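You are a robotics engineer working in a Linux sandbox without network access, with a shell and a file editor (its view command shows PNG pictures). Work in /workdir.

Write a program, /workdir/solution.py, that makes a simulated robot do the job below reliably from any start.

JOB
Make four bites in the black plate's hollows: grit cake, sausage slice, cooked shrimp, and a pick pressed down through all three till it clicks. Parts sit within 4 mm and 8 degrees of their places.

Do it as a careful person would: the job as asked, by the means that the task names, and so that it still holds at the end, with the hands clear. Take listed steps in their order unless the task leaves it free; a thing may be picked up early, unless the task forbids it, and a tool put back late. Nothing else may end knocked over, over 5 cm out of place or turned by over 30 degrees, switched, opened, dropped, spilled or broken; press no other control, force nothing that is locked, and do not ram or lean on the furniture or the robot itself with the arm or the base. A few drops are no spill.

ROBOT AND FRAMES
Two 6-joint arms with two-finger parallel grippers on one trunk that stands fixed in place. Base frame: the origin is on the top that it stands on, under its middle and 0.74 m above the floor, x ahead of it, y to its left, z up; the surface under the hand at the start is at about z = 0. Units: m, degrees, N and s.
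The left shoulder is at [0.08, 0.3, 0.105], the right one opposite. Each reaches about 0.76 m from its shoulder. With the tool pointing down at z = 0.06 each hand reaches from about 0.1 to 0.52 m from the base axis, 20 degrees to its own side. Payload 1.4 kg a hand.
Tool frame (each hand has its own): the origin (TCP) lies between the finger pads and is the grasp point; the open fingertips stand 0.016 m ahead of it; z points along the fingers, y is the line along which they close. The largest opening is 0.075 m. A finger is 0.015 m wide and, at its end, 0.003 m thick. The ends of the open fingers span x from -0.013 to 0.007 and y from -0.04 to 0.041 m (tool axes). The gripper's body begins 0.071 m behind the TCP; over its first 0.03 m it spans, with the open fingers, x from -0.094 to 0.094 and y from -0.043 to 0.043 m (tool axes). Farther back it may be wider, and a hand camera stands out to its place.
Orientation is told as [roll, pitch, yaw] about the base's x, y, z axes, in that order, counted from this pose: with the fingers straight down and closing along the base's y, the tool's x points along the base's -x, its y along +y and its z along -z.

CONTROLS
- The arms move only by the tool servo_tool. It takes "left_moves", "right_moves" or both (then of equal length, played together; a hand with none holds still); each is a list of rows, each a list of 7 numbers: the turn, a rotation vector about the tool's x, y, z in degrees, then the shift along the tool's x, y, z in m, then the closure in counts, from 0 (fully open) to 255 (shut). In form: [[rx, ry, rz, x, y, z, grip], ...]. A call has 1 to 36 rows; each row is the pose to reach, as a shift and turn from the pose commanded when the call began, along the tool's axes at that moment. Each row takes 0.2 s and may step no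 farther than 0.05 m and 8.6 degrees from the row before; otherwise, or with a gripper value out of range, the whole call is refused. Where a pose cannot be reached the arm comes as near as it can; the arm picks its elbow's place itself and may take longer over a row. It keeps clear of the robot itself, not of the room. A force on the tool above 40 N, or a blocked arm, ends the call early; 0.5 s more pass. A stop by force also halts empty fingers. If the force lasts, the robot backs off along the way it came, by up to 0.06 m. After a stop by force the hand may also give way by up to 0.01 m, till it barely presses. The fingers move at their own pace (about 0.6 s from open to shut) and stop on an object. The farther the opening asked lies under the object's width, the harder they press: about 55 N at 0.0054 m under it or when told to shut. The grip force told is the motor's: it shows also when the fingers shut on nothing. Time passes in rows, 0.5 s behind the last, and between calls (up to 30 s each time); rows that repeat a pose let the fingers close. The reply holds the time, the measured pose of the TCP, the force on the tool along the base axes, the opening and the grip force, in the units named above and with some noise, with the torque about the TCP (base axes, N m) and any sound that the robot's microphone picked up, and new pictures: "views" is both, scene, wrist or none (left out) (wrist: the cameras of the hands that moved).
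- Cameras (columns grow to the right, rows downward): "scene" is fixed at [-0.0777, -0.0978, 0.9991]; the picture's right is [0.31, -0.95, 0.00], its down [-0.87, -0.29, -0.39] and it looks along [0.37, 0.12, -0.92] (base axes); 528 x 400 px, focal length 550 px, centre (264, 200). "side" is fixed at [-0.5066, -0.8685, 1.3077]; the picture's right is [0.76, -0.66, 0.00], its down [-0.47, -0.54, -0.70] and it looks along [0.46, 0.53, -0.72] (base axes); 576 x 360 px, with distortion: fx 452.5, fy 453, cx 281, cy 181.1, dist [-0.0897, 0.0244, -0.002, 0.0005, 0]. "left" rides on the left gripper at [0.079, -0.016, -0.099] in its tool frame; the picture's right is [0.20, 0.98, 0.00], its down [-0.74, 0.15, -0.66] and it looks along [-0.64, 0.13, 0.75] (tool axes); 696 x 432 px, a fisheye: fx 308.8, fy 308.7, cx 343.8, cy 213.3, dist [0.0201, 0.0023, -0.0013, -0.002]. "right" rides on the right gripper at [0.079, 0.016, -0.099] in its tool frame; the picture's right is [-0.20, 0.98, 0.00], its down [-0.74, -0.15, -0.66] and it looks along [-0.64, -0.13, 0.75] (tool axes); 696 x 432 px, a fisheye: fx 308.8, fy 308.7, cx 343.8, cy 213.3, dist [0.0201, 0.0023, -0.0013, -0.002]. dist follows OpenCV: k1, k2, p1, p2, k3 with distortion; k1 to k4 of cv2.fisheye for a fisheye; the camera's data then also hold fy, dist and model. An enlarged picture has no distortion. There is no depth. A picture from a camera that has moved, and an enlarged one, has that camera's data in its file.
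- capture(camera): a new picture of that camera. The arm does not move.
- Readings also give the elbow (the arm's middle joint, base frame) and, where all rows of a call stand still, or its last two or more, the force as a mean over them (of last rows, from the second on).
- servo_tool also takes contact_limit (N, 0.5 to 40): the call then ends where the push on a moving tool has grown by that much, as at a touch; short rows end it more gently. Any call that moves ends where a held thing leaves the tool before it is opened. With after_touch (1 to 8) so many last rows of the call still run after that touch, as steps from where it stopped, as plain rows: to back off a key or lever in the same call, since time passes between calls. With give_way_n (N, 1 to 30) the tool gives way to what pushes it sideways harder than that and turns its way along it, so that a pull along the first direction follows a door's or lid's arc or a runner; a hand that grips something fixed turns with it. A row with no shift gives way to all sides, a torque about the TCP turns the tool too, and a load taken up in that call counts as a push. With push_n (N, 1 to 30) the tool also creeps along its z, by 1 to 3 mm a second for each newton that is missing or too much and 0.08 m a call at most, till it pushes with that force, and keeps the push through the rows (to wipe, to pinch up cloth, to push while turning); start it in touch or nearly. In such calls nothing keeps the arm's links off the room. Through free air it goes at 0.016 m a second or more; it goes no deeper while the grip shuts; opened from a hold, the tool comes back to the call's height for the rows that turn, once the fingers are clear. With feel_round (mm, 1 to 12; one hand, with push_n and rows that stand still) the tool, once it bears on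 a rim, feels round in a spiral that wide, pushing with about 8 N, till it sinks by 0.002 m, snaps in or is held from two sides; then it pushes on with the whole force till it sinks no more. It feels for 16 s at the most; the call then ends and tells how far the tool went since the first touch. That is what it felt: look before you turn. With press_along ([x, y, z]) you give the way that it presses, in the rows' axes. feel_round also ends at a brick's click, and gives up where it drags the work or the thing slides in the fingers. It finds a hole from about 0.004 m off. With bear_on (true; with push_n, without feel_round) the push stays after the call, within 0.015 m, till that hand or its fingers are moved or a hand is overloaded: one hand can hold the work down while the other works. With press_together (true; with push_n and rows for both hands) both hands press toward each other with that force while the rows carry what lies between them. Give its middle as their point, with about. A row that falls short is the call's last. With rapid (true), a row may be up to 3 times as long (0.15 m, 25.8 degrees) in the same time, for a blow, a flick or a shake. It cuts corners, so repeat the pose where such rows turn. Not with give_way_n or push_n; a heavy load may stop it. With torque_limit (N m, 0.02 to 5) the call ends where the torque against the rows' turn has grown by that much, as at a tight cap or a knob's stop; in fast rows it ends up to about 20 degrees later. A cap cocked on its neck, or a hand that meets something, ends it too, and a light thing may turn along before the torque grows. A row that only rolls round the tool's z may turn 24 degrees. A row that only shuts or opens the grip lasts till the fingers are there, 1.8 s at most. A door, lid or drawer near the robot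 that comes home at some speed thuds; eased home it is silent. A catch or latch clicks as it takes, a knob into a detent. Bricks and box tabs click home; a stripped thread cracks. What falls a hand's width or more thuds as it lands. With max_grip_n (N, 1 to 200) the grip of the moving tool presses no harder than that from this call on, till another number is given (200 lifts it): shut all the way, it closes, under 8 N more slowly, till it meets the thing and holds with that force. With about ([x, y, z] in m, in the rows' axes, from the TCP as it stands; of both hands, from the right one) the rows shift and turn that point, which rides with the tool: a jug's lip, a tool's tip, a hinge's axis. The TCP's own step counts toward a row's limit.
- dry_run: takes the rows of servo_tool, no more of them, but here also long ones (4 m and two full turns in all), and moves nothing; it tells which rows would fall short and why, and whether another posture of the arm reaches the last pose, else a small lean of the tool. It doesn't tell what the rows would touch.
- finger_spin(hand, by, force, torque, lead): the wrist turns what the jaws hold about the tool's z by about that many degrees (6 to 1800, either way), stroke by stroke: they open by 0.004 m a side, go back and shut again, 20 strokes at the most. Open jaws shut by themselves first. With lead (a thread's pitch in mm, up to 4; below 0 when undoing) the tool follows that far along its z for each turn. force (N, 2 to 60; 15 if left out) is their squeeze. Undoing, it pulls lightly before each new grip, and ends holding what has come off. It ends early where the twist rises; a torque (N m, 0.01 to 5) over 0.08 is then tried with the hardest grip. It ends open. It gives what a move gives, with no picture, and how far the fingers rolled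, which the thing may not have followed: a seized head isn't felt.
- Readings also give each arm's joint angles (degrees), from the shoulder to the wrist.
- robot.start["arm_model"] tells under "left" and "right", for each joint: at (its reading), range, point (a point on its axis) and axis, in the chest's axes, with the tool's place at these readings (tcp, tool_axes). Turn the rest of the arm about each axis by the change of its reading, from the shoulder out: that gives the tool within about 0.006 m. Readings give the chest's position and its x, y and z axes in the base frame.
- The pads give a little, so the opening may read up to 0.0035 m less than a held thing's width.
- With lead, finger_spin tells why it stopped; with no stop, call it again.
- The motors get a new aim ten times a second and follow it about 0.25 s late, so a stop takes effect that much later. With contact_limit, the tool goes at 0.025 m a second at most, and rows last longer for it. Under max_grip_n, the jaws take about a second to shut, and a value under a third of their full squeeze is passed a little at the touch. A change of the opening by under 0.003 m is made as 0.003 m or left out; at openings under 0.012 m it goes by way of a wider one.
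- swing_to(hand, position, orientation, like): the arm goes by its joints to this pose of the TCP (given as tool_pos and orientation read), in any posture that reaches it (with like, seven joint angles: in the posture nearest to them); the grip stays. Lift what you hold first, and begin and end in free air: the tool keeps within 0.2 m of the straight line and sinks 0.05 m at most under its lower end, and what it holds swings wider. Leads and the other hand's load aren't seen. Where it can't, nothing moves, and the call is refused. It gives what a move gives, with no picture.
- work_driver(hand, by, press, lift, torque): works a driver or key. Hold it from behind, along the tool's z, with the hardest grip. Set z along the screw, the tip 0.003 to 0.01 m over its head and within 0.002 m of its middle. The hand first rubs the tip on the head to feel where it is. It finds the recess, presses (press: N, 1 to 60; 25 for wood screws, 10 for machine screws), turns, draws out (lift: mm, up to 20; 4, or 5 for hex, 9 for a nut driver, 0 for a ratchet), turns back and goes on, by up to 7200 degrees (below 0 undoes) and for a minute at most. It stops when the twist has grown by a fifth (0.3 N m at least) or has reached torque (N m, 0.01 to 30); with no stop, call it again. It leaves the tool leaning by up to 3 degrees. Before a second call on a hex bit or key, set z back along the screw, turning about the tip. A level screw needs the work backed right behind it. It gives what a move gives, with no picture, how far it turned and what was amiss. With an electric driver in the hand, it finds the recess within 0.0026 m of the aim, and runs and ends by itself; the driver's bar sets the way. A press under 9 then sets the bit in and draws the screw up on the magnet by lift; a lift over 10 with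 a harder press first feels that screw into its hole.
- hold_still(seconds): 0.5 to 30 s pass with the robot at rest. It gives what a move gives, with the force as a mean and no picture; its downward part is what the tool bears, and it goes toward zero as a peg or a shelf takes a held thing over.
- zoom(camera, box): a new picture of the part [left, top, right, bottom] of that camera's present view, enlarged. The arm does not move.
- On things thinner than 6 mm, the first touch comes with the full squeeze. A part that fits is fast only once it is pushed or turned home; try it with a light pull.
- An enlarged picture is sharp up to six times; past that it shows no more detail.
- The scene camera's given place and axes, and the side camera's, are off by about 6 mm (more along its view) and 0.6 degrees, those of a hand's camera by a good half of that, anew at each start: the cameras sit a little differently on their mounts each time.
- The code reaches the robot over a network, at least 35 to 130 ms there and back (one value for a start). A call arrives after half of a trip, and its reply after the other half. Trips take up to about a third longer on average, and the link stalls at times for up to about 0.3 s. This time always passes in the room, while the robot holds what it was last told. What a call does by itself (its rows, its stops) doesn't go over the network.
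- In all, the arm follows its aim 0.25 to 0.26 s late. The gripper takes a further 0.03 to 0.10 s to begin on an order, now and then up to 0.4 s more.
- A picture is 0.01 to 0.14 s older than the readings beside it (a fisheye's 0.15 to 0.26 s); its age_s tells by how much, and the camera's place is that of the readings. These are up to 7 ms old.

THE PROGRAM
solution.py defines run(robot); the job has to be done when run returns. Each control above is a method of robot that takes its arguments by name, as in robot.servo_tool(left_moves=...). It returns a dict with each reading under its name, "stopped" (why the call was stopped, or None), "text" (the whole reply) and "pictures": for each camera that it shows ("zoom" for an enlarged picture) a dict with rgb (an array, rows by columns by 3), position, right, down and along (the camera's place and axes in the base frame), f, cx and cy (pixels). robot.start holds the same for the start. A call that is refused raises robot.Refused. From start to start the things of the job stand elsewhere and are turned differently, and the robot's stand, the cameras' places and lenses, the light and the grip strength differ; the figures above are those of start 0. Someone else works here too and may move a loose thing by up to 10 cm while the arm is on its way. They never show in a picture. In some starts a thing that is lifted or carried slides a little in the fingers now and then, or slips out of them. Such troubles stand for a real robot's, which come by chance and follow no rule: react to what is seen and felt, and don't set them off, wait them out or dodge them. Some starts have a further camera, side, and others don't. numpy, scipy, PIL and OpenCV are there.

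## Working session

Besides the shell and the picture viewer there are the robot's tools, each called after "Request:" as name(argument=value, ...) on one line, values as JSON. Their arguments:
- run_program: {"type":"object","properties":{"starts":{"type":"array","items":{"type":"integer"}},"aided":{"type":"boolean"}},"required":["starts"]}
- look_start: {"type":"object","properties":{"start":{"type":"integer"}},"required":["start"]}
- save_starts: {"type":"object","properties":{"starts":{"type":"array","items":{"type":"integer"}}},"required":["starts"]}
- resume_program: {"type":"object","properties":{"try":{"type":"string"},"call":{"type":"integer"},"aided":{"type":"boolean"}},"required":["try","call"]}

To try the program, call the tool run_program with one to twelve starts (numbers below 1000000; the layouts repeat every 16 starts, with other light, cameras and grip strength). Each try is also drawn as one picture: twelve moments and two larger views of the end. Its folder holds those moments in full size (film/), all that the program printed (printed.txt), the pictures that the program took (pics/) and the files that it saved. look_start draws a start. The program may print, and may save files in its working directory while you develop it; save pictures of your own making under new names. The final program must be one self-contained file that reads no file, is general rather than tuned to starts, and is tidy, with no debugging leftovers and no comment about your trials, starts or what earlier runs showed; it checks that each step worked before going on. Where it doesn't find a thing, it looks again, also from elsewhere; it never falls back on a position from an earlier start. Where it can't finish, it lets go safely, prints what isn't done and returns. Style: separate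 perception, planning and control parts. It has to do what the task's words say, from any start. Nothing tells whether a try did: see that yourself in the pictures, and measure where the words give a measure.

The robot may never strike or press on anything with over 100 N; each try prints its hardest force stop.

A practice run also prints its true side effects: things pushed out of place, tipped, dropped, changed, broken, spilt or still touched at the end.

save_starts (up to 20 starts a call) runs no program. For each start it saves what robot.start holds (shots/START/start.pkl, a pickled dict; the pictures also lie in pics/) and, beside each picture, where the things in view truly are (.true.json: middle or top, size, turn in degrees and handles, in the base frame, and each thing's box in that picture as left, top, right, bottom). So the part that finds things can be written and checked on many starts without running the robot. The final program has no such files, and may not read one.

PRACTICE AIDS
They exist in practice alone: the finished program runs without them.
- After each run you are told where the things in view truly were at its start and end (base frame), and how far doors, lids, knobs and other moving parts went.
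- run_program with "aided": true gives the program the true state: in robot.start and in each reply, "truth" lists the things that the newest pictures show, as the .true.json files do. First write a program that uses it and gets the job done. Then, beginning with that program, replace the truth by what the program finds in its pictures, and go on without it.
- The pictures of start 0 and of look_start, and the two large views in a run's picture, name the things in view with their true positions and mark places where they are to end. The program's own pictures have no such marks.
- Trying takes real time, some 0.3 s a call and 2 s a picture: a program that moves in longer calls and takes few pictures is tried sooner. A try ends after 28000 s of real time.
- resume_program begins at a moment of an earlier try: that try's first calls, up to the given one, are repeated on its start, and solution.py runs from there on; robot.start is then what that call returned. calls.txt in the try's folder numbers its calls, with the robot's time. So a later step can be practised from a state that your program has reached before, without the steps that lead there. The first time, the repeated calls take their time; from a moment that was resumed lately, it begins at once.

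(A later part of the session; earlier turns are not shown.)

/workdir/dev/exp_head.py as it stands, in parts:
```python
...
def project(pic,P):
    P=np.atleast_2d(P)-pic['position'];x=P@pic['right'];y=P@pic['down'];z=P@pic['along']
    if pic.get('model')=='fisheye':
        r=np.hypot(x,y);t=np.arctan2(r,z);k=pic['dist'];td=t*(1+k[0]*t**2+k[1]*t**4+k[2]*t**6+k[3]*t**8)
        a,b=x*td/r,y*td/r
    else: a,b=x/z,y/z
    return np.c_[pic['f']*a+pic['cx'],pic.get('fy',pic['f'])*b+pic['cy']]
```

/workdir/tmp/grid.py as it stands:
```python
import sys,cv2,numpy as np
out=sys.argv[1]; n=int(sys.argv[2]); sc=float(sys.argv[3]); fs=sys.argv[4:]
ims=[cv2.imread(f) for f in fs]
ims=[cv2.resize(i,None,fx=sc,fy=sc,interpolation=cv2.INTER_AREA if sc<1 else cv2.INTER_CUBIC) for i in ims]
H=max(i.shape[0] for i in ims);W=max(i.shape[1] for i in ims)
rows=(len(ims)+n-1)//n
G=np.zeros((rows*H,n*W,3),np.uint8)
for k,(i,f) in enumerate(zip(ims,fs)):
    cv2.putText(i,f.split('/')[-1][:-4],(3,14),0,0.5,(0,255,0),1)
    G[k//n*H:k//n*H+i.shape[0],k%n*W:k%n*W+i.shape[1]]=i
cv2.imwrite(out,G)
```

```bash
cd /workdir; R=runs/004_start0; ls $R; cut -c1-220 $R/printed.txt | head -175; python3 - <<'E'
import pickle
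L=pickle.load(open('/workdir/runs/004_start0/log.pkl','rb'))
for l in L:
    if l['tag']=='go' and l['h']=='right':
        print(l['r']['clock'],[x for x in l['r']['text'].split('\n') if not x.startswith(('left_','right_','chest','clock'))])
E
```

```text
calls.txt
film
film.png
log.pkl
pics
printed.txt
solution.py
/workdir/runs/004_start0
swing t 0.9 cmd [0.36 0.28 0.15] err [ 5.3  0.2 -2.6] [-0.5 -0.6 -0.1] F [8.5, 0.7, 4.0] op 0.0749 0.0 q [3.1, 17.0, 0.0, 79.7, 82.7, 89.5, 2.9] None
clock: 0.9
left_tool_pos: [0.3653, 0.2802, 0.1474]
left_orientation: [-0.5, -0.6, -0.1]
left_ft_force: [8.5, 0.7, 4.0]
left_wrist_torque: [-0.01, 0.03, -0.04]
left_opening: 0.0749
left_grasp_force: 0.0
left_joint angles: [3.1, 17.0, 0.0, 79.7, 82.7, 89.5, 2.9]
left_elbow: [0.1571, 0.295, 0.3569]
right_tool_pos: [0.3991, -0.2944, 0.1204]
right_orientation: [0.7, 1.0, 0.0]
right_ft_force: [0.7, -0.2, 1.6]
right_wrist_torque: [-0.02, -0.02, 0.02]
right_opening: 0.0749
right_grasp_force: 0.1
right_joint angles: [0.5, 26.0, 0.0, 73.8, 81.3, 89.3, 0.5]
right_elbow: [0.196, -0.2991, 0.342]
chest position: [0.0001, -0.0001, 0.1051]
chest axes: [[1.0, 0.0, 0.0], [0.0, 1.0, 0.0], [0.0, 0.0, 1.0]]
{'stopped': None, 'text': 'left hand would fall short: row 1 (row 1: joint 4 at its end (1 is at the shoulder); short by 0.351 m and 0.0 degrees; no clear posture reaches the last pose from here)', 'left hand would fall 
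{'stopped': None, 'text': 'every row is in reach', 'every row is in reach': '', 'truth': [{'name': 'long stoneware plate', 'centre': [0.274, 0.011, 0.006], 'size': [0.324, 0.092, 0.012], 'yaw': -92.0, 'tilt': 0, 'foot_to
go t 2.0 cmd [0.36 0.28 0.15] err [ 5.   0.4 -2.7] [-0.4 -0.4 -0.1] F [3.7, -0.2, 2.0] op 0.0749 0.1 q [3.1, 17.0, 0.0, 79.7, 82.8, 89.6, 2.9] None
clock: 2.0
left_tool_pos: [0.365, 0.2804, 0.1473]
left_orientation: [-0.4, -0.4, -0.1]
left_ft_force: [3.7, -0.2, 2.0]
left_mean force: [3.9, 0.43, 1.07]
left_wrist_torque: [-0.04, -0.04, -0.06]
left_opening: 0.0749
left_grasp_force: 0.1
left_joint angles: [3.1, 17.0, 0.0, 79.7, 82.8, 89.6, 2.9]
left_elbow: [0.1571, 0.295, 0.3569]
right_tool_pos: [0.3991, -0.2944, 0.1204]
right_orientation: [0.7, 1.0, 0.0]
right_ft_force: [-0.1, -0.5, 0.3]
right_mean force: [0.07, 0.04, 0.04]
right_wrist_torque: [-0.05, 0.01, -0.04]
right_opening: 0.0749
right_grasp_force: 0.1
right_joint angles: [0.5, 26.0, 0.0, 73.8, 81.3, 89.3, 0.5]
right_elbow: [0.196, -0.2991, 0.342]
left joints allow a turn about the tool's z of: [120.0, -120.0]
chest position: [0.0001, -0.0001, 0.1051]
chest axes: [[1.0, 0.0, 0.0], [0.0, 1.0, 0.0], [0.0, 0.0, 1.0]] dict_keys(['stopped', 'text', 'clock', 'left_tool_pos', 'left_orientation', 'left_ft_force', 'left_mean force', 'left_wrist_torque', 'left_opening', 'left_g
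hold t 3.1 cmd [0.36 0.28 0.15] err [ 4.9  0.4 -2.7] [-0.4 -0.4 -0.1] F [3.3, 0.3, 1.8] op 0.0749 0.1 q [3.1, 17.0, 0.0, 79.7, 82.8, 89.6, 2.9] None
clock: 3.1
left_tool_pos: [0.3649, 0.2804, 0.1473]
left_orientation: [-0.4, -0.4, -0.1]
left_ft_force: [3.3, 0.3, 1.8]
left_mean force: [3.95, 0.55, 1.33]
left_wrist_torque: [-0.07, -0.08, -0.02]
left_opening: 0.0749
left_grasp_force: 0.1
left_joint angles: [3.1, 17.0, 0.0, 79.7, 82.8, 89.6, 2.9]
left_elbow: [0.1571, 0.295, 0.3569]
right_tool_pos: [0.3991, -0.2944, 0.1204]
right_orientation: [0.7, 1.0, 0.0]
right_ft_force: [0.1, -0.3, -0.9]
right_mean force: [0.32, -0.03, -0.09]
right_wrist_torque: [0.0, 0.02, -0.02]
right_opening: 0.0749
right_grasp_force: 0.0
right_joint angles: [0.5, 26.0, 0.0, 73.8, 81.3, 89.3, 0.5]
right_elbow: [0.196, -0.2991, 0.342]
chest position: [0.0001, -0.0001, 0.1051]
chest axes: [[1.0, 0.0, 0.0], [0.0, 1.0, 0.0], [0.0, 0.0, 1.0]]
taken dict_keys(['stopped', 'text', 'taken', 'truth', 'pictures'])
time 2.2062203884124756
swing t 4.0 cmd [0.33 0.25 0.16] err [ 6.2 -0.3 -1.9] [-0.6 -0.7 -0.2] F [6.2, 0.7, 4.3] op 0.0749 0.0 q [8.7, 11.1, 0.0, 84.7, 83.4, 89.5, 8.5] None
go t 6.6 cmd [ 0.3146 -0.0179  0.0733] err [ 1.6 29.2  9.9] [-0.2 -1.9  6.9] F [-5.2, 5.9, -3.0] op 0.0749 0.1 q [47.0, 43.8, 0.0, 55.0, 87.1, 84.5, -8.2] None
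go t 9.8 cmd [0.3125 0.0878 0.1135] err [-9.8 23.8  3.2] [-0.4 -1.   5.6] F [4.4, -2.3, 2.0] op 0.0749 0.0 q [30.5, 20.3, 0.0, 84.0, 83.9, 88.9, 55.4] None
go t 10.9 cmd [ 0.33   -0.0723  0.1284] err [-17.2 134.1  -3.6] [ 7.1 -2.8 37.3] F [-6.0, 4.3, -3.6] op 0.0749 0.1 q [36.8, 28.9, 0.0, 69.6, 87.1, 87.4, 46.0] None
go t 12.7 cmd [0.291  0.0172 0.0723] err [-61.3  97.4   1.6] [ 7.9 -1.3 37.1] F [6.7, -5.8, 1.7] op 0.0749 0.0 q [40.0, 8.2, 0.0, 108.6, 68.1, 88.3, 39.4] None
go t 13.9 cmd [0.3131 0.0082 0.1498] err [-67.6 104.6 -19.7] [ 3.4 -1.  36.7] F [-1.5, 3.3, -2.0] op 0.0749 0.0 q [42.7, 14.6, 0.0, 88.6, 87.0, 95.9, 41.2] None
go t 15.7 cmd [0.3182 0.0095 0.0808] err [-69.3 112.  -18.1] [ 4.9 -1.  36.2] F [2.8, -3.0, 0.2] op 0.0749 0.1 q [37.4, 9.0, 0.0, 109.4, 68.4, 94.5, 66.1] None
go t 17.7 cmd [0.304  0.1246 0.1447] err [-131.4   72.1  -12.4] [ 3.8 -2.1 36.6] F [2.1, -2.4, 1.8] op 0.0749 0.1 q [30.1, -21.7, 0.0, 120.2, 81.8, 91.6, 57.9] None
go t 19.7 cmd [ 0.3116 -0.0023  0.1013] err [-64.6 112.3 -19.1] [ 4.2 -0.3 37.5] F [-5.0, 4.7, -1.6] op 0.0749 0.0 q [45.1, 10.2, 0.0, 103.3, 71.0, 100.4, 47.0] None
go t 22.1 cmd [0.2759 0.1115 0.133 ] err [-118.4   60.3  -13.5] [ 3.4 -2.3 35.9] F [0.6, -1.9, 1.8] op 0.0749 0.1 q [32.7, -28.1, 0.0, 127.7, 78.3, 85.9, 83.6] None
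go t 24.2 cmd [ 0.2935 -0.0454  0.106 ] err [-32.  105.5 -22.6] [ 3.1 -1.1 36.9] F [-3.4, 4.5, -2.5] op 0.0749 0.1 q [45.8, 15.1, 0.0, 96.2, 76.4, 97.0, 98.7] None
go t 26.8 cmd [ 0.2983 -0.0343  0.0773] err [-36.7 108.7 -16.9] [ 3.6 -1.6 37.6] F [1.2, -0.1, 1.5] op 0.0749 0.0 q [46.2, 15.6, 0.0, 101.1, 63.8, 96.7, 43.3] None
go t 29.0 cmd [0.284  0.1367 0.0992] err [-133.6   62.1  -13.1] [ 3.5 -1.9 36.9] F [1.2, -3.0, 0.7] op 0.0749 0.1 q [39.7, -17.7, 0.0, 129.1, 71.6, 86.6, 13.4] None
go t 30.4 cmd [0.3008 0.1396 0.11  ] err [-142.9   71.6  -14. ] [ 3.6 -1.2 37.4] F [0.3, 1.2, -1.8] op 0.0749 0.1 q [40.8, -16.8, 0.0, 126.3, 75.0, 91.2, 8.8] None
go t 32.4 cmd [0.3364 0.0258 0.1306] err [-85.  114.2 -17.5] [ 3.5 -1.  36.3] F [-3.0, 3.6, -2.5] op 0.0749 0.0 q [37.5, 6.5, 0.0, 100.8, 75.5, 92.5, 23.2] None
time 24.765586853027344
go t 34.0 cmd [0.33 0.05 0.1 ] err [-97.6 107.2 -15.3] [ 4.3 -0.4 36.4] F [3.5, -2.8, 1.9] op 0.0749 0.0 q [33.2, -1.1, 0.0, 115.0, 69.1, 93.0, 49.6] None
go t 35.5 cmd [0.33 0.05 0.1 ] err [-96.9 108.2 -15.5] [ 4.3 -0.4 36.6] F [2.7, -2.2, 1.7] op 0.0571 0.1 q [32.9, -1.1, 0.0, 115.0, 69.1, 92.9, 49.6] None
go t 37.1 cmd [0.33 0.05 0.1 ] err [-97.1 108.1 -15.4] [ 4.2 -0.6 36.5] F [1.8, -1.5, 0.6] op 0.037 0.1 q [33.1, -1.3, 0.0, 115.1, 69.0, 93.0, 49.7] None
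go t 38.7 cmd [0.33 0.05 0.1 ] err [-97.3 107.9 -15.3] [ 4.2 -0.6 36.4] F [1.3, -0.7, 0.3] op 0.0158 0.1 q [33.2, -1.3, 0.0, 115.1, 69.0, 93.0, 49.7] None
go t 40.3 cmd [0.33 0.05 0.1 ] err [-97.  108.2 -15.4] [ 4.2 -0.6 36.6] F [2.1, -0.7, -0.1] op 0.0 42.6 q [33.1, -1.3, 0.0, 115.1, 69.0, 93.0, 49.7] None
go t 42.1 cmd [0.33 0.05 0.1 ] err [-97.1 108.2 -15.4] [ 4.2 -0.6 36.6] F [0.7, 0.1, 0.0] op 0.0749 0.0 q [33.1, -1.3, 0.0, 115.1, 69.0, 93.1, 49.7] None
small t 42.8 cmd [0.331 0.05  0.1  ] err [-97.6 108.5 -15.4] [ 4.2 -0.6 36.7] F [-3.0, 0.3, -2.1] op 0.0749 0.1 q [32.9, -1.2, 0.0, 115.1, 69.0, 93.1, 49.7] None
small t 43.6 cmd [0.332 0.05  0.1  ] err [-98.7 108.5 -15.3] [ 4.2 -0.6 36.7] F [-1.2, 0.4, 0.0] op 0.0749 0.1 q [33.0, -1.2, 0.0, 115.1, 69.0, 93.1, 49.7] None
small t 44.4 cmd [0.333 0.05  0.1  ] err [-99.5 108.7 -15.4] [ 4.2 -0.6 36.7] F [1.5, -0.7, 0.2] op 0.0749 0.0 q [32.9, -1.3, 0.0, 115.1, 69.0, 93.1, 49.7] None
small t 45.2 cmd [0.334 0.05  0.1  ] err [-100.1  109.1  -15.4] [ 4.2 -0.6 36.8] F [-1.5, -1.5, 0.4] op 0.0749 0.0 q [32.7, -1.2, 0.0, 115.1, 69.0, 93.1, 49.6] None
small t 45.9 cmd [0.335 0.05  0.1  ] err [-100.9  109.3  -15.4] [ 4.2 -0.6 36.8] F [-1.6, 0.2, -0.7] op 0.0749 0.0 q [32.6, -1.2, 0.0, 115.1, 69.0, 93.1, 49.5] None
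small t 46.7 cmd [0.336 0.05  0.1  ] err [-101.1  110.6  -15.3] [ 4.2 -0.6 36.9] F [-3.5, -0.4, -0.8] op 0.0749 0.1 q [32.3, -1.2, 0.0, 115.0, 69.0, 93.1, 49.3] None
small t 47.5 cmd [0.335 0.05  0.1  ] err [-100.1  110.5  -15.3] [ 4.2 -0.6 36.9] F [0.6, -1.8, 1.1] op 0.0749 0.1 q [32.3, -1.2, 0.0, 115.1, 68.9, 93.1, 49.3] None
small t 48.2 cmd [0.334 0.05  0.1  ] err [-99.2 110.4 -15.3] [ 4.2 -0.6 36.8] F [-1.6, 1.0, -0.4] op 0.0749 0.0 q [32.4, -1.2, 0.0, 115.0, 69.0, 93.1, 49.3] None
small t 49.0 cmd [0.333 0.05  0.1  ] err [-98.6 110.1 -15.3] [ 4.2 -0.6 36.7] F [0.6, 0.3, 0.4] op 0.0749 0.0 q [32.5, -1.2, 0.0, 115.1, 68.9, 93.1, 49.3] None
small t 49.8 cmd [0.332 0.05  0.1  ] err [-98.  109.5 -15.3] [ 4.2 -0.6 36.6] F [-0.5, 1.0, 0.8] op 0.0749 0.1 q [32.6, -1.2, 0.0, 115.1, 68.9, 93.1, 49.4] None
small t 50.6 cmd [0.331 0.05  0.1  ] err [-97.4 109.1 -15.3] [ 4.2 -0.6 36.6] F [1.5, 1.4, 0.6] op 0.0749 0.1 q [32.8, -1.3, 0.0, 115.1, 69.0, 93.1, 49.5] None
small t 51.4 cmd [0.33 0.05 0.1 ] err [-96.5 108.6 -15.5] [ 4.2 -0.6 36.6] F [1.5, 0.1, 0.8] op 0.0749 0.0 q [32.9, -1.3, 0.0, 115.1, 68.9, 93.1, 49.6] None
small t 52.1 cmd [0.329 0.05  0.1  ] err [-95.9 108.1 -15.5] [ 4.2 -0.6 36.6] F [1.1, -0.4, 1.4] op 0.0749 0.0 q [33.1, -1.3, 0.0, 115.1, 68.9, 93.1, 49.7] None
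small t 52.9 cmd [0.328 0.05  0.1  ] err [-95.6 107.3 -15.3] [ 4.2 -0.6 36.6] F [1.9, 1.0, 0.1] op 0.0749 0.0 q [33.3, -1.3, 0.0, 115.1, 69.0, 93.1, 49.9] None
small t 53.7 cmd [0.327 0.05  0.1  ] err [-95.1 106.7 -15.4] [ 4.2 -0.7 36.6] F [0.1, 0.6, -0.1] op 0.0749 0.0 q [33.4, -1.3, 0.0, 115.1, 68.9, 93.1, 50.1] None
small t 54.4 cmd [0.326 0.05  0.1  ] err [-94.5 106.2 -15.4] [ 4.2 -0.7 36.6] F [2.3, -1.2, 0.6] op 0.0749 0.0 q [33.6, -1.3, 0.0, 115.1, 68.9, 93.1, 50.2] None
small t 55.2 cmd [0.325 0.05  0.1  ] err [-94.  105.6 -15.4] [ 4.2 -0.7 36.6] F [3.5, 0.0, 0.1] op 0.0749 0.0 q [33.8, -1.3, 0.0, 115.2, 69.0, 93.1, 50.5] None
small t 56.0 cmd [0.324 0.05  0.1  ] err [-93.7 104.6 -15.6] [ 4.2 -0.7 36.6] F [2.1, -1.3, 0.8] op 0.0749 0.1 q [34.0, -1.3, 0.0, 115.2, 69.0, 93.1, 50.6] None
small t 56.8 cmd [0.324 0.051 0.1  ] err [-93.7 103.7 -15.6] [ 4.2 -0.7 36.6] F [2.2, -1.3, 1.7] op 0.0749 0.1 q [34.0, -1.3, 0.0, 115.2, 68.9, 93.1, 50.6] None
small t 57.5 cmd [0.324 0.052 0.1  ] err [-94.1 103.1 -15.8] [ 4.2 -0.7 36.6] F [3.9, -1.5, 0.7] op 0.0749 0.1 q [34.0, -1.4, 0.0, 115.3, 68.9, 93.1, 50.6] None
small t 58.3 cmd [0.324 0.053 0.1  ] err [-94.7 102.7 -15.2] [ 4.  -0.7 36.6] F [4.8, -2.3, 0.9] op 0.0749 0.1 q [33.9, -1.7, 0.0, 115.5, 69.0, 93.1, 50.6] None
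small t 59.1 cmd [0.324 0.054 0.1  ] err [-95.1 102.4 -15.5] [ 4.2 -0.7 36.6] F [3.6, -1.7, 0.4] op 0.0749 0.0 q [33.9, -1.9, 0.0, 115.7, 68.9, 93.1, 50.6] None
small t 59.8 cmd [0.324 0.055 0.1  ] err [-96.  102.3 -15.4] [ 4.  -0.7 36.6] F [2.9, -2.6, 0.8] op 0.0749 0.0 q [33.8, -2.1, 0.0, 116.0, 68.9, 93.1, 50.6] None
small t 60.6 cmd [0.324 0.056 0.1  ] err [-96.  101.3 -15.4] [ 4.2 -0.7 36.6] F [3.0, -2.6, 0.5] op 0.0749 0.0 q [33.8, -2.1, 0.0, 116.0, 68.9, 93.1, 50.6] None
small t 61.4 cmd [0.324 0.055 0.1  ] err [-96.  102.3 -15.4] [ 4.2 -0.7 36.6] F [3.5, -1.5, -0.1] op 0.0749 0.0 q [33.8, -2.1, 0.0, 116.0, 68.9, 93.1, 50.6] None
small t 62.1 cmd [0.324 0.054 0.1  ] err [-96.1 103.2 -15.4] [ 4.2 -0.7 36.6] F [2.6, -1.3, 1.2] op 0.0749 0.1 q [33.9, -2.1, 0.0, 116.0, 68.9, 93.1, 50.6] None
small t 62.9 cmd [0.324 0.053 0.1  ] err [-96.1 104.1 -15.4] [ 4.2 -0.7 36.6] F [-0.8, 0.5, -1.0] op 0.0749 0.1 q [33.9, -2.1, 0.0, 115.9, 68.9, 93.1, 50.6] None
small t 63.7 cmd [0.324 0.052 0.1  ] err [-96.2 105.  -15.4] [ 4.2 -0.7 36.6] F [0.8, 0.1, 0.3] op 0.0749 0.0 q [33.9, -2.1, 0.0, 115.9, 68.9, 93.1, 50.6] None
small t 64.5 cmd [0.324 0.051 0.1  ] err [-96.3 105.9 -15.4] [ 4.2 -0.7 36.6] F [1.1, 1.8, -0.4] op 0.0749 0.2 q [34.0, -2.1, 0.0, 115.9, 68.9, 93.1, 50.6] None
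small t 65.2 cmd [0.324 0.05  0.1  ] err [-96.2 106.8 -15.3] [ 4.2 -0.7 36.6] F [-1.3, 2.0, -1.5] op 0.0749 0.0 q [34.0, -2.1, 0.0, 115.9, 68.9, 93.1, 50.6] None
small t 66.0 cmd [0.324 0.049 0.1  ] err [-96.2 107.5 -15.7] [ 4.2 -0.7 36.6] F [-1.7, 2.6, -0.8] op 0.0749 0.0 q [34.0, -2.0, 0.0, 115.9, 68.9, 93.1, 50.7] None
small t 66.8 cmd [0.324 0.048 0.1  ] err [-96.5 107.8 -16.1] [ 4.3 -0.6 36.6] F [-2.3, 2.3, -0.6] op 0.0749 0.1 q [34.2, -1.8, 0.0, 115.8, 69.0, 93.1, 50.8] None
small t 67.5 cmd [0.324 0.047 0.1  ] err [-96.4 108.8 -16. ] [ 4.3 -0.6 36.5] F [-2.1, 3.3, -1.5] op 0.0749 0.0 q [34.2, -1.8, 0.0, 115.8, 69.0, 93.1, 50.8] None
small t 68.3 cmd [0.324 0.046 0.1  ] err [-96.3 108.3 -16.3] [ 4.4 -0.6 36.5] F [-4.1, 3.8, -2.3] op 0.0749 0.0 q [34.4, -1.5, 0.0, 115.6, 69.0, 93.1, 51.1] None
small t 69.1 cmd [0.324 0.045 0.1  ] err [-95.4 108.6 -15.9] [ 4.3 -0.6 36.5] F [-2.5, 3.5, -2.4] op 0.0749 0.0 q [34.5, -1.4, 0.0, 115.3, 69.0, 93.1, 51.1] None
small t 69.9 cmd [0.324 0.044 0.1  ] err [-95.  109.2 -16.7] [ 4.5 -0.5 36.5] F [-3.3, 3.1, -1.3] op 0.0749 0.1 q [34.5, -1.0, 0.0, 115.2, 69.0, 93.1, 51.1] None
small t 70.6 cmd [0.324 0.044 0.101] err [-94.9 109.1 -17.3] [ 4.4 -0.5 36.5] F [-3.0, 3.6, -2.5] op 0.0749 0.0 q [34.5, -1.0, 0.0, 115.1, 69.0, 93.1, 51.1] None
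small t 71.4 cmd [0.324 0.044 0.102] err [-93.4 108.1 -17.2] [ 4.1 -0.8 36.5] F [-2.4, 2.2, -2.2] op 0.0749 0.0 q [34.5, -1.0, 0.0, 114.8, 69.0, 93.1, 51.1] None
small t 72.2 cmd [0.324 0.044 0.103] err [-93.  107.  -17.3] [ 3.9 -0.9 36.5] F [-1.7, 2.3, -1.4] op 0.0749 0.1 q [34.7, -1.0, 0.0, 114.6, 69.1, 93.1, 51.3] None
small t 73.0 cmd [0.324 0.044 0.104] err [-93.  107.1 -18.3] [ 3.9 -0.9 36.5] F [-1.5, 2.7, -2.4] op 0.0749 0.1 q [34.6, -1.1, 0.0, 114.6, 69.1, 93.1, 51.3] None
small t 73.8 cmd [0.324 0.044 0.105] err [-92.  106.  -17.8] [ 3.7 -1.  36.6] F [-1.2, 2.7, -2.2] op 0.0749 0.0 q [34.7, -1.0, 0.0, 114.2, 69.2, 93.1, 51.3] None
small t 74.6 cmd [0.324 0.044 0.106] err [-91.9 106.2 -18.6] [ 3.7 -1.  36.6] F [-3.2, 2.2, -2.3] op 0.0749 0.1 q [34.6, -1.0, 0.0, 114.1, 69.2, 93.1, 51.3] None
small t 75.4 cmd [0.324 0.044 0.105] err [-91.8 106.1 -17.6] [ 3.7 -1.  36.6] F [-3.1, 2.6, -2.0] op 0.0749 0.2 q [34.6, -1.0, 0.0, 114.1, 69.2, 93.1, 51.3] None
small t 76.2 cmd [0.324 0.044 0.104] err [-91.6 106.1 -16.6] [ 3.7 -1.1 36.6] F [-2.2, 1.8, -2.1] op 0.0749 0.0 q [34.6, -1.0, 0.0, 114.1, 69.2, 93.1, 51.3] None
small t 77.0 cmd [0.324 0.044 0.103] err [-91.5 106.  -15.7] [ 3.7 -1.1 36.6] F [-1.9, 2.2, -0.9] op 0.0749 0.1 q [34.6, -1.0, 0.0, 114.1, 69.2, 93.1, 51.3] None
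small t 77.7 cmd [0.324 0.044 0.102] err [-91.6 105.8 -14.7] [ 3.7 -1.1 36.6] F [-0.6, 0.8, -0.5] op 0.0749 0.0 q [34.7, -1.0, 0.0, 114.1, 69.1, 93.1, 51.4] None
small t 78.5 cmd [0.324 0.044 0.101] err [-91.6 105.7 -13.8] [ 3.6 -1.1 36.6] F [-1.3, 2.6, 0.6] op 0.0749 0.0 q [34.7, -1.0, 0.0, 114.1, 69.1, 93.1, 51.4] None
small t 79.3 cmd [0.324 0.044 0.1  ] err [-91.5 105.6 -12.8] [ 3.7 -1.1 36.6] F [0.0, 1.5, 0.4] op 0.0749 0.2 q [34.7, -1.0, 0.0, 114.1, 69.1, 93.1, 51.4] None
small t 80.1 cmd [0.324 0.044 0.099] err [-91.3 105.5 -12.4] [ 3.7 -1.1 36.6] F [0.9, 0.8, 1.8] op 0.0749 0.1 q [34.7, -0.8, 0.0, 114.2, 69.0, 93.1, 51.4] None
small t 80.8 cmd [0.324 0.044 0.098] err [-91.3 105.6 -11.5] [ 3.7 -1.  36.6] F [-0.3, 0.5, 1.8] op 0.0749 0.0 q [34.7, -0.8, 0.0, 114.2, 69.0, 93.1, 51.4] None
small t 81.6 cmd [0.324 0.044 0.097] err [-91.  105.3 -11.6] [ 3.7 -1.1 36.6] F [2.5, -0.5, 3.2] op 0.0749 0.2 q [34.7, -0.8, 0.0, 114.3, 68.7, 93.1, 51.4] None
small t 82.4 cmd [0.324 0.044 0.096] err [-91.8 105.7 -12.2] [ 3.8 -1.  36.6] F [0.5, -0.5, 1.7] op 0.0749 0.0 q [34.7, -0.7, 0.0, 114.7, 68.5, 93.1, 51.4] None
small t 83.1 cmd [0.324 0.044 0.095] err [-91.8 106.4 -12.8] [ 3.9 -1.  36.7] F [-0.3, -0.1, 1.7] op 0.0749 0.1 q [34.6, -0.7, 0.0, 115.0, 68.2, 93.1, 51.3] None
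small t 83.9 cmd [0.324 0.044 0.094] err [-91.5 106.7 -12.2] [ 3.8 -1.  36.7] F [2.4, -2.7, 2.7] op 0.0749 0.1 q [34.5, -0.7, 0.0, 115.1, 68.0, 93.1, 51.3] None
time 53.15419411659241
go t 85.5 cmd [0.3  0.35 0.18] err [-147.  -109.4  -57.8] [ 3.3 -1.3 25.2] F [1.8, -2.8, 1.4] op 0.0749 0.0 q [21.1, -29.3, 0.0, 126.6, 83.4, 93.5, 46.4] None
swing t 86.4 cmd [ 0.33 -0.25  0.16] err [ 4.7  1.6 -0.5] [ 0.8 -0.6  0.2] F [5.8, 0.1, 2.6] op 0.0749 0.1 q [8.9, 11.0, 0.0, 84.6, 83.7, 89.3, 8.7] None
go t 88.8 cmd [ 0.299  -0.0489  0.1456] err [-3.4 -5.8  1.3] [-0.9  0.1 -0.8] F [-2.6, -3.0, -1.3] op 0.0749 0.1 q [43.1, 18.7, 0.0, 77.1, 77.3, 83.4, -1.8] None
go t 90.2 cmd [ 0.3349 -0.1026  0.1107] err [-11.7  13.9   7.7] [ 4.7 -2.5 -5. ] F [-4.0, -2.8, -2.4] op 0.0749 0.0 q [39.6, 30.0, 0.0, 69.1, 86.8, 86.3, -21.4] None
go t 93.0 cmd [ 0.2804 -0.1037  0.1545] err [-11.   14.4   3.4] [ 3.3 -1.2 -4.3] F [3.6, 2.5, 2.3] op 0.0749 0.0 q [36.6, 6.4, 0.0, 90.6, 76.4, 84.5, 40.2] None
go t 95.5 cmd [ 0.3261 -0.0924  0.1233] err [-10.9  10.3   8.7] [ 4.  -1.6 -5.5] F [-2.5, -2.5, -2.0] op 0.0749 0.1 q [41.3, 19.0, 0.0, 80.0, 76.1, 87.2, -16.9] None
go t 98.3 cmd [ 0.2728 -0.0484  0.1407] err [ 1.2 14.3  3. ] [ 4.3 -3.3 -1. ] F [8.3, 5.0, 2.4] op 0.0749 0.0 q [43.9, 22.8, 0.0, 73.4, 87.1, 88.7, 63.0] None
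go t 99.1 cmd [0.3231 0.0021 0.1565] err [-49.6 -35.8 -12.9] [ 3.3 -5.1 -5.6] F [0.0, -0.4, -0.7] op 0.0749 0.1 q [43.9, 22.9, 0.0, 73.4, 87.2, 88.5, 63.0] None
go t 100.7 cmd [0.2941 0.021  0.1583] err [-51.1 -32.5 -13.6] [ 2.8 -3.7 -6.3] F [2.5, 3.0, 1.1] op 0.0749 0.0 q [53.9, 13.3, 0.0, 84.5, 74.6, 95.1, 58.1] None
go t 102.5 cmd [0.3322 0.0681 0.1162] err [-40.4 -35.5  -2. ] [ 4.  -5.7 -6. ] F [-4.9, -7.2, -3.6] op 0.0749 0.0 q [53.9, 37.6, 0.0, 56.4, 82.8, 94.7, 30.1] None
go t 104.1 cmd [ 0.3267 -0.0089  0.1244] err [-51.8 -35.2 -14.4] [ 2.3 -4.6 -5.6] F [2.8, 5.2, 2.2] op 0.0749 0.1 q [48.4, 24.9, 0.0, 77.8, 79.1, 91.5, 17.7] None
go t 106.3 cmd [0.3371 0.035  0.1376] err [-48.6 -37.6  -9.5] [ 2.5 -4.9 -5. ] F [-1.3, -0.2, -1.3] op 0.0749 0.0 q [44.7, 25.5, 0.0, 73.1, 78.7, 85.2, 56.5] None
go t 108.8 cmd [ 0.2985 -0.0893  0.1122] err [-59.4 -29.1 -19.5] [ 2.8 -3.7 -5.8] F [2.0, 3.9, 1.9] op 0.0749 0.1 q [43.3, 0.9, 0.0, 110.3, 62.9, 85.4, -5.7] None
go t 110.8 cmd [0.2707 0.036  0.1139] err [-45.2 -30.3 -12.8] [ 4.2 -4.4 -5.4] F [-0.7, -4.0, -2.4] op 0.0749 0.1 q [59.5, 15.5, 0.0, 91.4, 62.2, 91.3, 21.4] None
go t 112.2 cmd [0.3361 0.0908 0.1532] err [-59.9 -46.2 -11.6] [ 6.2 -4.3  0.3] F [-4.6, -6.2, -4.3] op 0.0749 0.0 q [57.1, 36.5, 0.0, 51.5, 87.0, 97.3, 38.4] None
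go t 114.6 cmd [ 0.3042 -0.1046  0.1488] err [-58.  -48.9 -35.9] [ 4.4 -4.4 -0.7] F [2.0, 3.2, 2.2] op 0.0749 0.0 q [42.0, -9.1, 0.0, 114.9, 62.7, 91.4, -15.0] None
time 75.85968351364136
go t 117.2 cmd [ 0.3  -0.35  0.18] err [-61.5 -48.9 -60.4] [ 4.6 -4.7 -0.2] F [-2.5, 2.1, -2.1] op 0.0749 0.0 q [-28.4, -8.2, 0.0, 112.9, 73.3, 83.7, -28.0] None
go t 119.6 cmd [ 0.36 -0.12  0.18] err [-61.9 -51.7 -30.4] [ 5.1 -4.  -0.2] F [0.2, 1.2, 0.0] op 0.0749 0.1 q [30.5, -36.9, 0.0, 136.2, 30.4, 96.0, 9.4] None
go t 121.1 cmd [ 0.38 -0.12  0.16] err [-60.1 -47.7 -32.2] [ 5.1 -3.6 -0. ] F [2.1, 1.3, 2.8] op 0.0749 0.0 q [32.0, -47.8, 0.0, 163.1, -10.2, 100.6, 6.6] None
88.8 ["right joints allow a turn about the tool's z of: [120.0, -120.0]"]
90.2 ['right hand out of reach, approached as far as the arm can: row 4 (row 4: joint 4 at its end (1 is at the shoulder); short by 0.016 m and 6.0 degrees)', "right joints allow a turn about the tool's z of: [140.0, -100.0]"]
93.0 ["right joints allow a turn about the tool's z of: [70.0, -170.0]"]
95.5 ["right joints allow a turn about the tool's z of: [140.0, -100.0]"]
98.3 ['right hand out of reach, approached as far as the arm can: row 11 (row 11: joint 4 at its end (1 is at the shoulder); short by 0.004 m and 4.0 degrees)', "right joints allow a turn about the tool's z of: [50.0, -10.0]"]
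99.1 ['right hand out of reach, approached as far as the arm can: row 1 (row 1: joint 4 at its end (1 is at the shoulder); short by 0.023 m and 2.0 degrees)', "right joints allow a turn about the tool's z of: [50.0, -10.0]"]
100.7 ["right joints allow a turn about the tool's z of: [60.0, -180.0]"]
102.5 ["right joints allow a turn about the tool's z of: [90.0, -150.0]"]
104.1 ["right joints allow a turn about the tool's z of: [100.0, -140.0]"]
106.3 ["right joints allow a turn about the tool's z of: [60.0, -180.0]"]
108.8 ["right joints allow a turn about the tool's z of: [130.0, -120.0]"]
110.8 ["right joints allow a turn about the tool's z of: [100.0, -140.0]"]
112.2 ['right hand out of reach, approached as far as the arm can: row 4 (row 4: joint 4 at its end (1 is at the shoulder); short by 0.021 m and 6.0 degrees)', "right joints allow a turn about the tool's z of: [80.0, -10.0]"]
114.6 ["right joints allow a turn about the tool's z of: [140.0, -110.0]"]
117.2 ["right joints allow a turn about the tool's z of: [160.0, -90.0]"]
119.6 ["right joints allow a turn about the tool's z of: [110.0, -130.0]"]
121.1 ["right joints allow a turn about the tool's z of: [90.0, -120.0]"]
```

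```bash
cd /workdir; R=runs/004_start0; ls $R/pics/*.png | xargs -n1 basename | tr '\n' ' '; python3 tmp/grid.py tmp/a.png 3 0.8 $R/pics/00[2-5]_left.png $R/pics/01[6-9]_left.png $R/pics/020_left.png $R/pics/02[2-4]_right.png
```

```text
000_left.png 000_right.png 000_scene.png 000_side.png 006_left.png 008_left.png 010_left.png 011_left.png 012_left.png 014_left.png 015_left.png 016_left.png 017_left.png 019_left.png 020_left.png 021_left.png 023_left.png 024_left.png 025_left.png 027_left.png 028_left.png 029_left.png 030_left.png 032_left.png 033_left.png 098_right.png 100_right.png 101_right.png 102_right.png 104_right.png 105_right.png 106_right.png 108_right.png 109_right.png 110_right.png 112_right.png 113_right.png 114_right.png 116_right.png 118_right.png 120_right.png 121_right.png 122_zoom.png [ WARN:0@0.005] global loadsave.cpp:275 findDecoder imread_('runs/004_start0/pics/00[2-5]_left.png'): can't open/read file: check file path/integrity
[ WARN:0@0.039] global loadsave.cpp:275 findDecoder imread_('runs/004_start0/pics/02[2-4]_right.png'): can't open/read file: check file path/integrity
Traceback (most recent call last):
  File "/workdir/tmp/grid.py", line 4, in <module>
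    ims=[cv2.resize(i,None,fx=sc,fy=sc,interpolation=cv2.INTER_AREA if sc<1 else cv2.INTER_CUBIC) for i in ims]
         ~~~~~~~~~~^^^^^^^^^^^^^^^^^^^^^^^^^^^^^^^^^^^^^^^^^^^^^^^^^^^^^^^^^^^^^^^^^^^^^^^^^^^^^^
cv2.error: OpenCV(4.12.0) /io/opencv/modules/imgproc/src/resize.cpp:4208: error: (-215:Assertion failed) !ssize.empty() in function 'resize'
```

View /workdir/tmp/a.png

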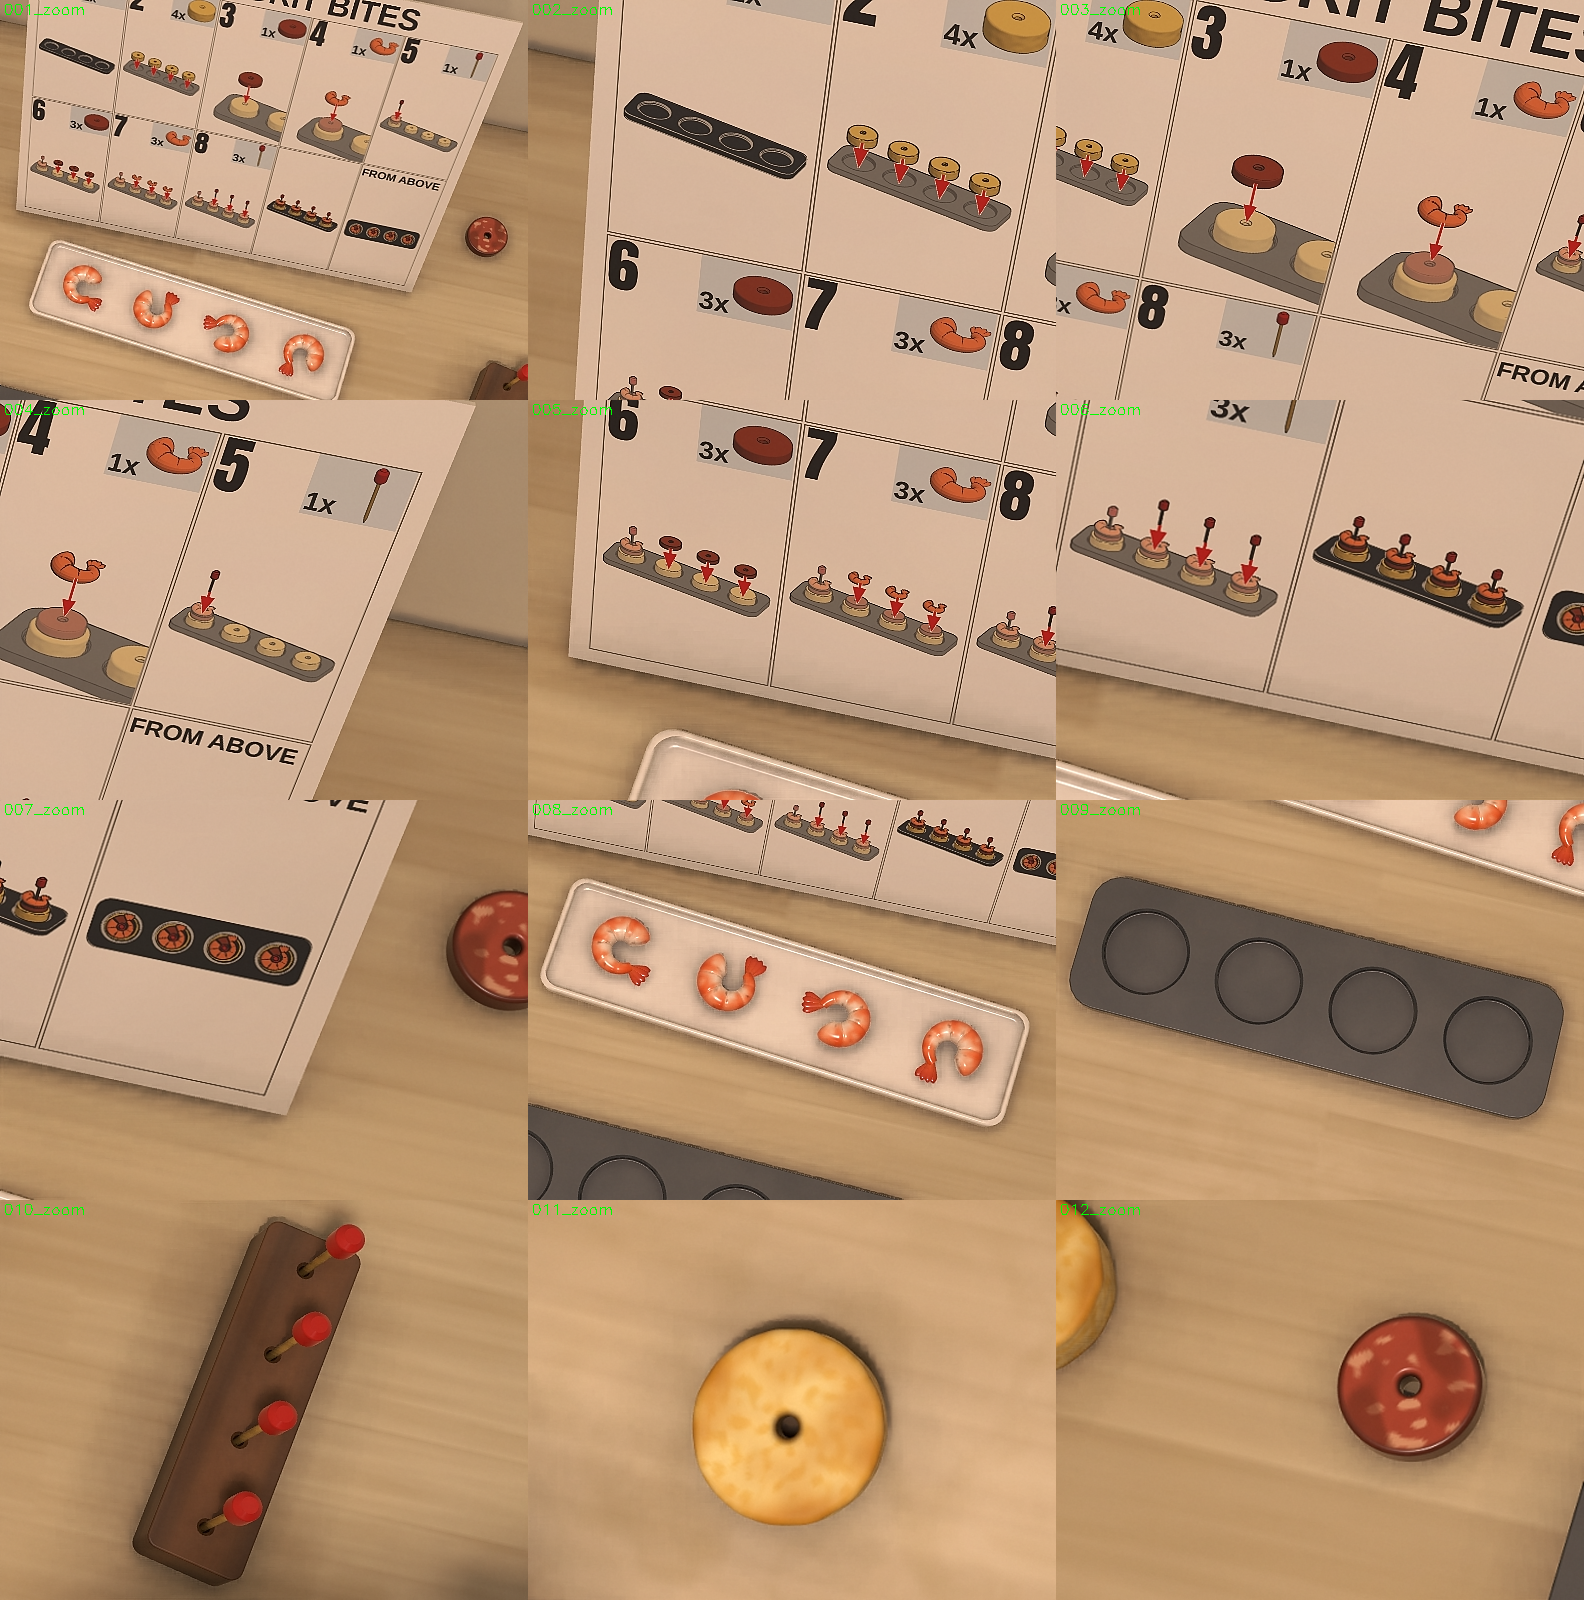

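```bash
cd /workdir; R=runs/004_start0/pics; python3 tmp/grid.py tmp/a.png 3 0.75 $R/008_left.png $R/010_left.png $R/012_left.png $R/027_left.png $R/029_left.png $R/032_left.png $R/098_right.png $R/121_right.png $R/122_zoom.png
```

```text
(no output)
```

View /workdir/tmp/a.png

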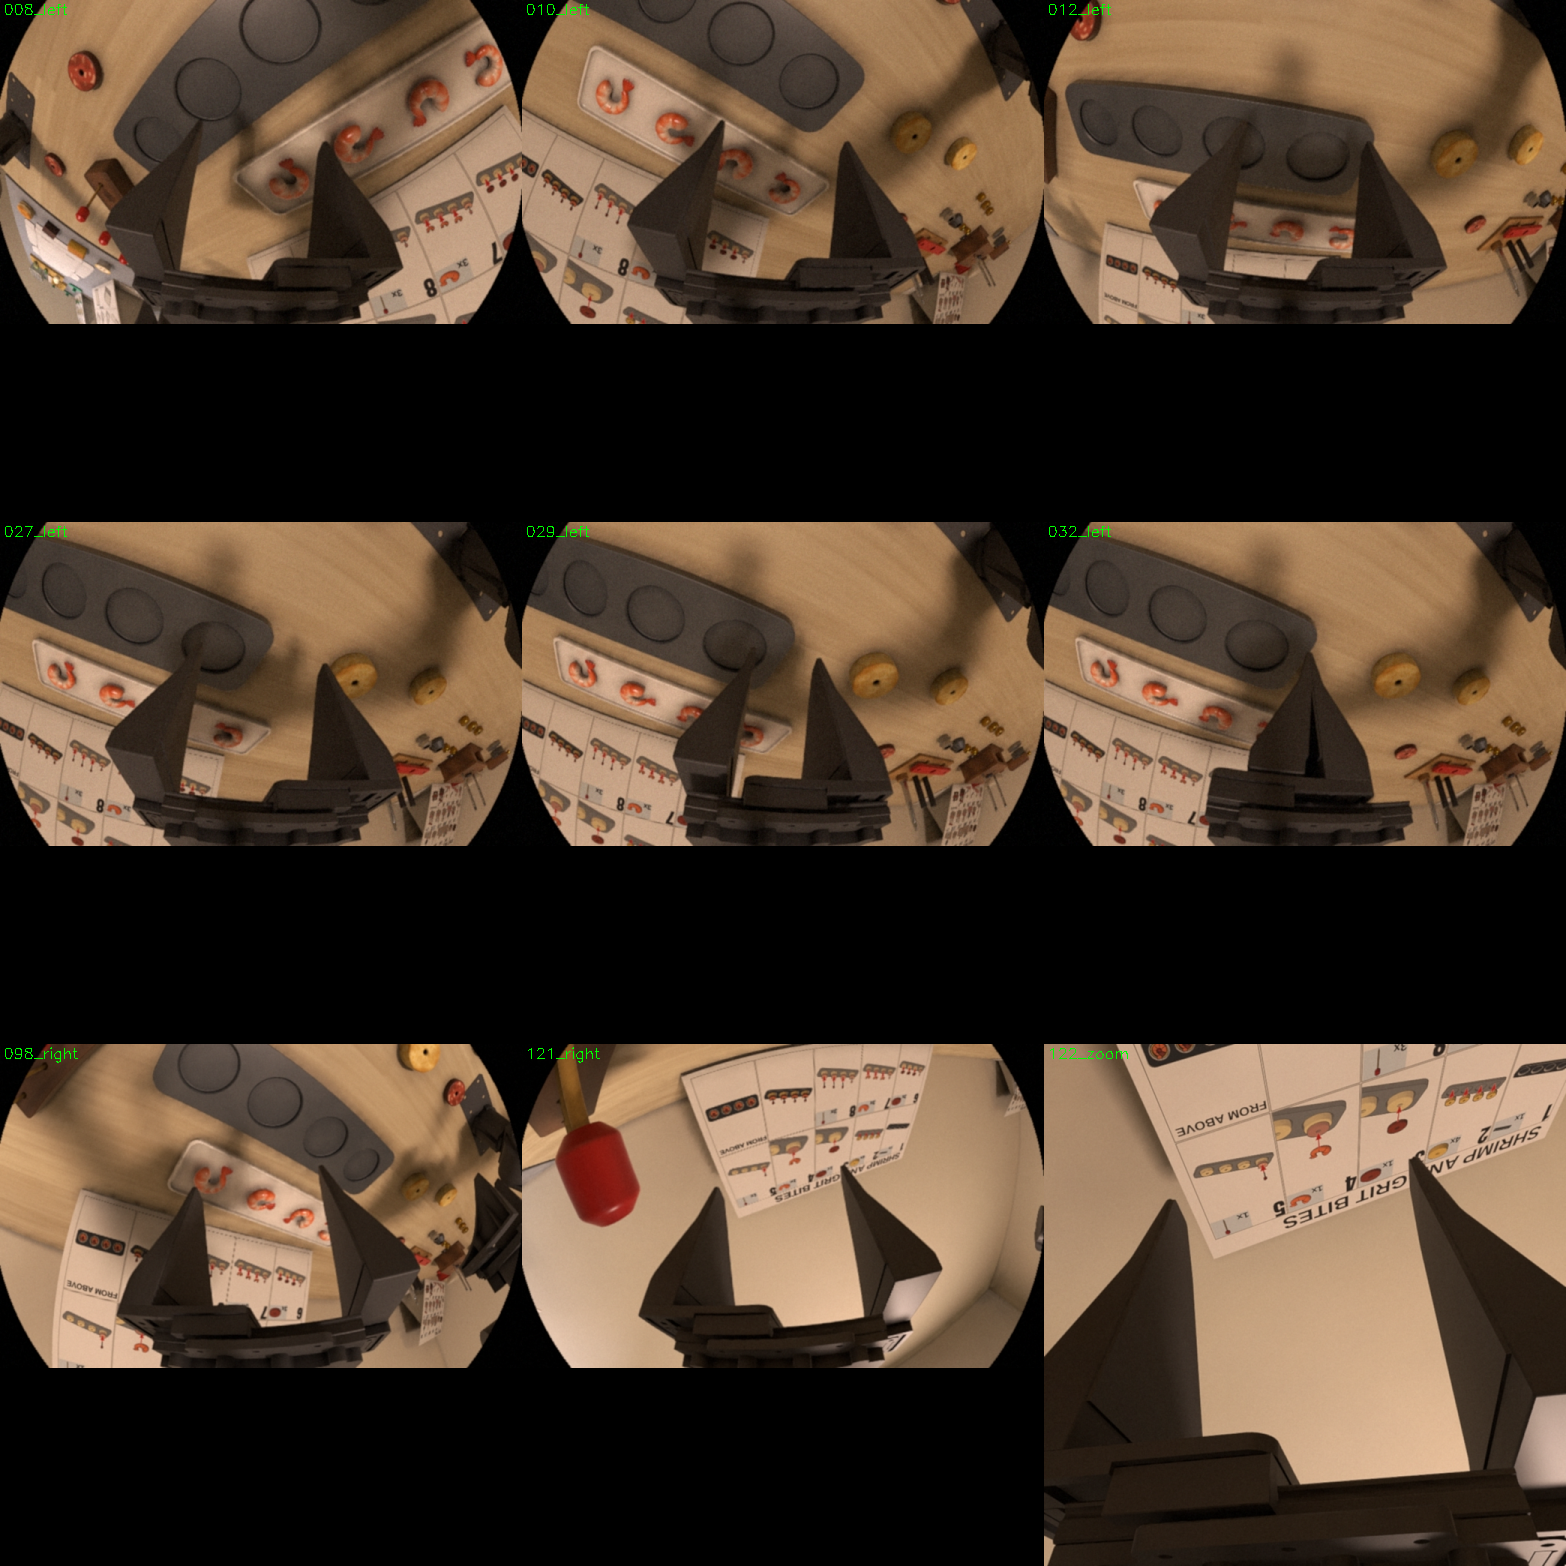

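```bash
cd /workdir; cat > dev/u.py <<'E'
import sys; sys.path.insert(0,'/workdir/dev')
from exp_head import *
import json
def load(f):
    p=json.load(open(f[:-4]+'.json'));p={k:(np.array(v) if isinstance(v,list) else v) for k,v in p.items()}
    p['rgb']=cv2.imread(f)[...,::-1].copy();return p
def rect(pic,c,yaw,w,h,z,res):
    u,v=np.meshgrid(np.arange(-w/2,w/2,res),np.arange(h/2,-h/2,-res))
    a=np.radians(yaw);P=np.stack([c[0]+u*np.cos(a)-v*np.sin(a),c[1]+u*np.sin(a)+v*np.cos(a),z+0*u],-1)
    uv=project(pic,P.reshape(-1,3)).reshape(*u.shape,2).astype('f4')-0.5
    return cv2.remap(pic['rgb'],uv[...,0],uv[...,1],cv2.INTER_CUBIC)
def wr(f,im): cv2.imwrite(f,np.ascontiguousarray(im[...,::-1]) if im.ndim==3 else im)
E
cat > tmp/t.py <<'E'
import sys; sys.path.insert(0,'/workdir/dev')
from u import *
R='runs/003_start4/pics/'
a=rect(load(R+'009_zoom.png'),[0.293,-0.161],-91,0.36,0.12,0.012,0.00025)
b=rect(load(R+'008_zoom.png'),[0.454,-0.197],-95,0.36,0.12,0.011,0.00025)
wr('tmp/a.png',np.vstack([a,b]))
g=a.astype(float).mean(2)
print(g[240,::1].round().astype(int)[[*range(30,130,2)]])
E
python3 tmp/t.py
```

```text
[  0   0   0   0   0   0   0   0   0   0   0   0   0   0   0   0  79 155
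 140 143 142 140 140 139 139 139 139 138 137 138 139 137 134 134 134 134
 134 133 133 131 128 125 125 124 122 121 119 115 115 116]
```

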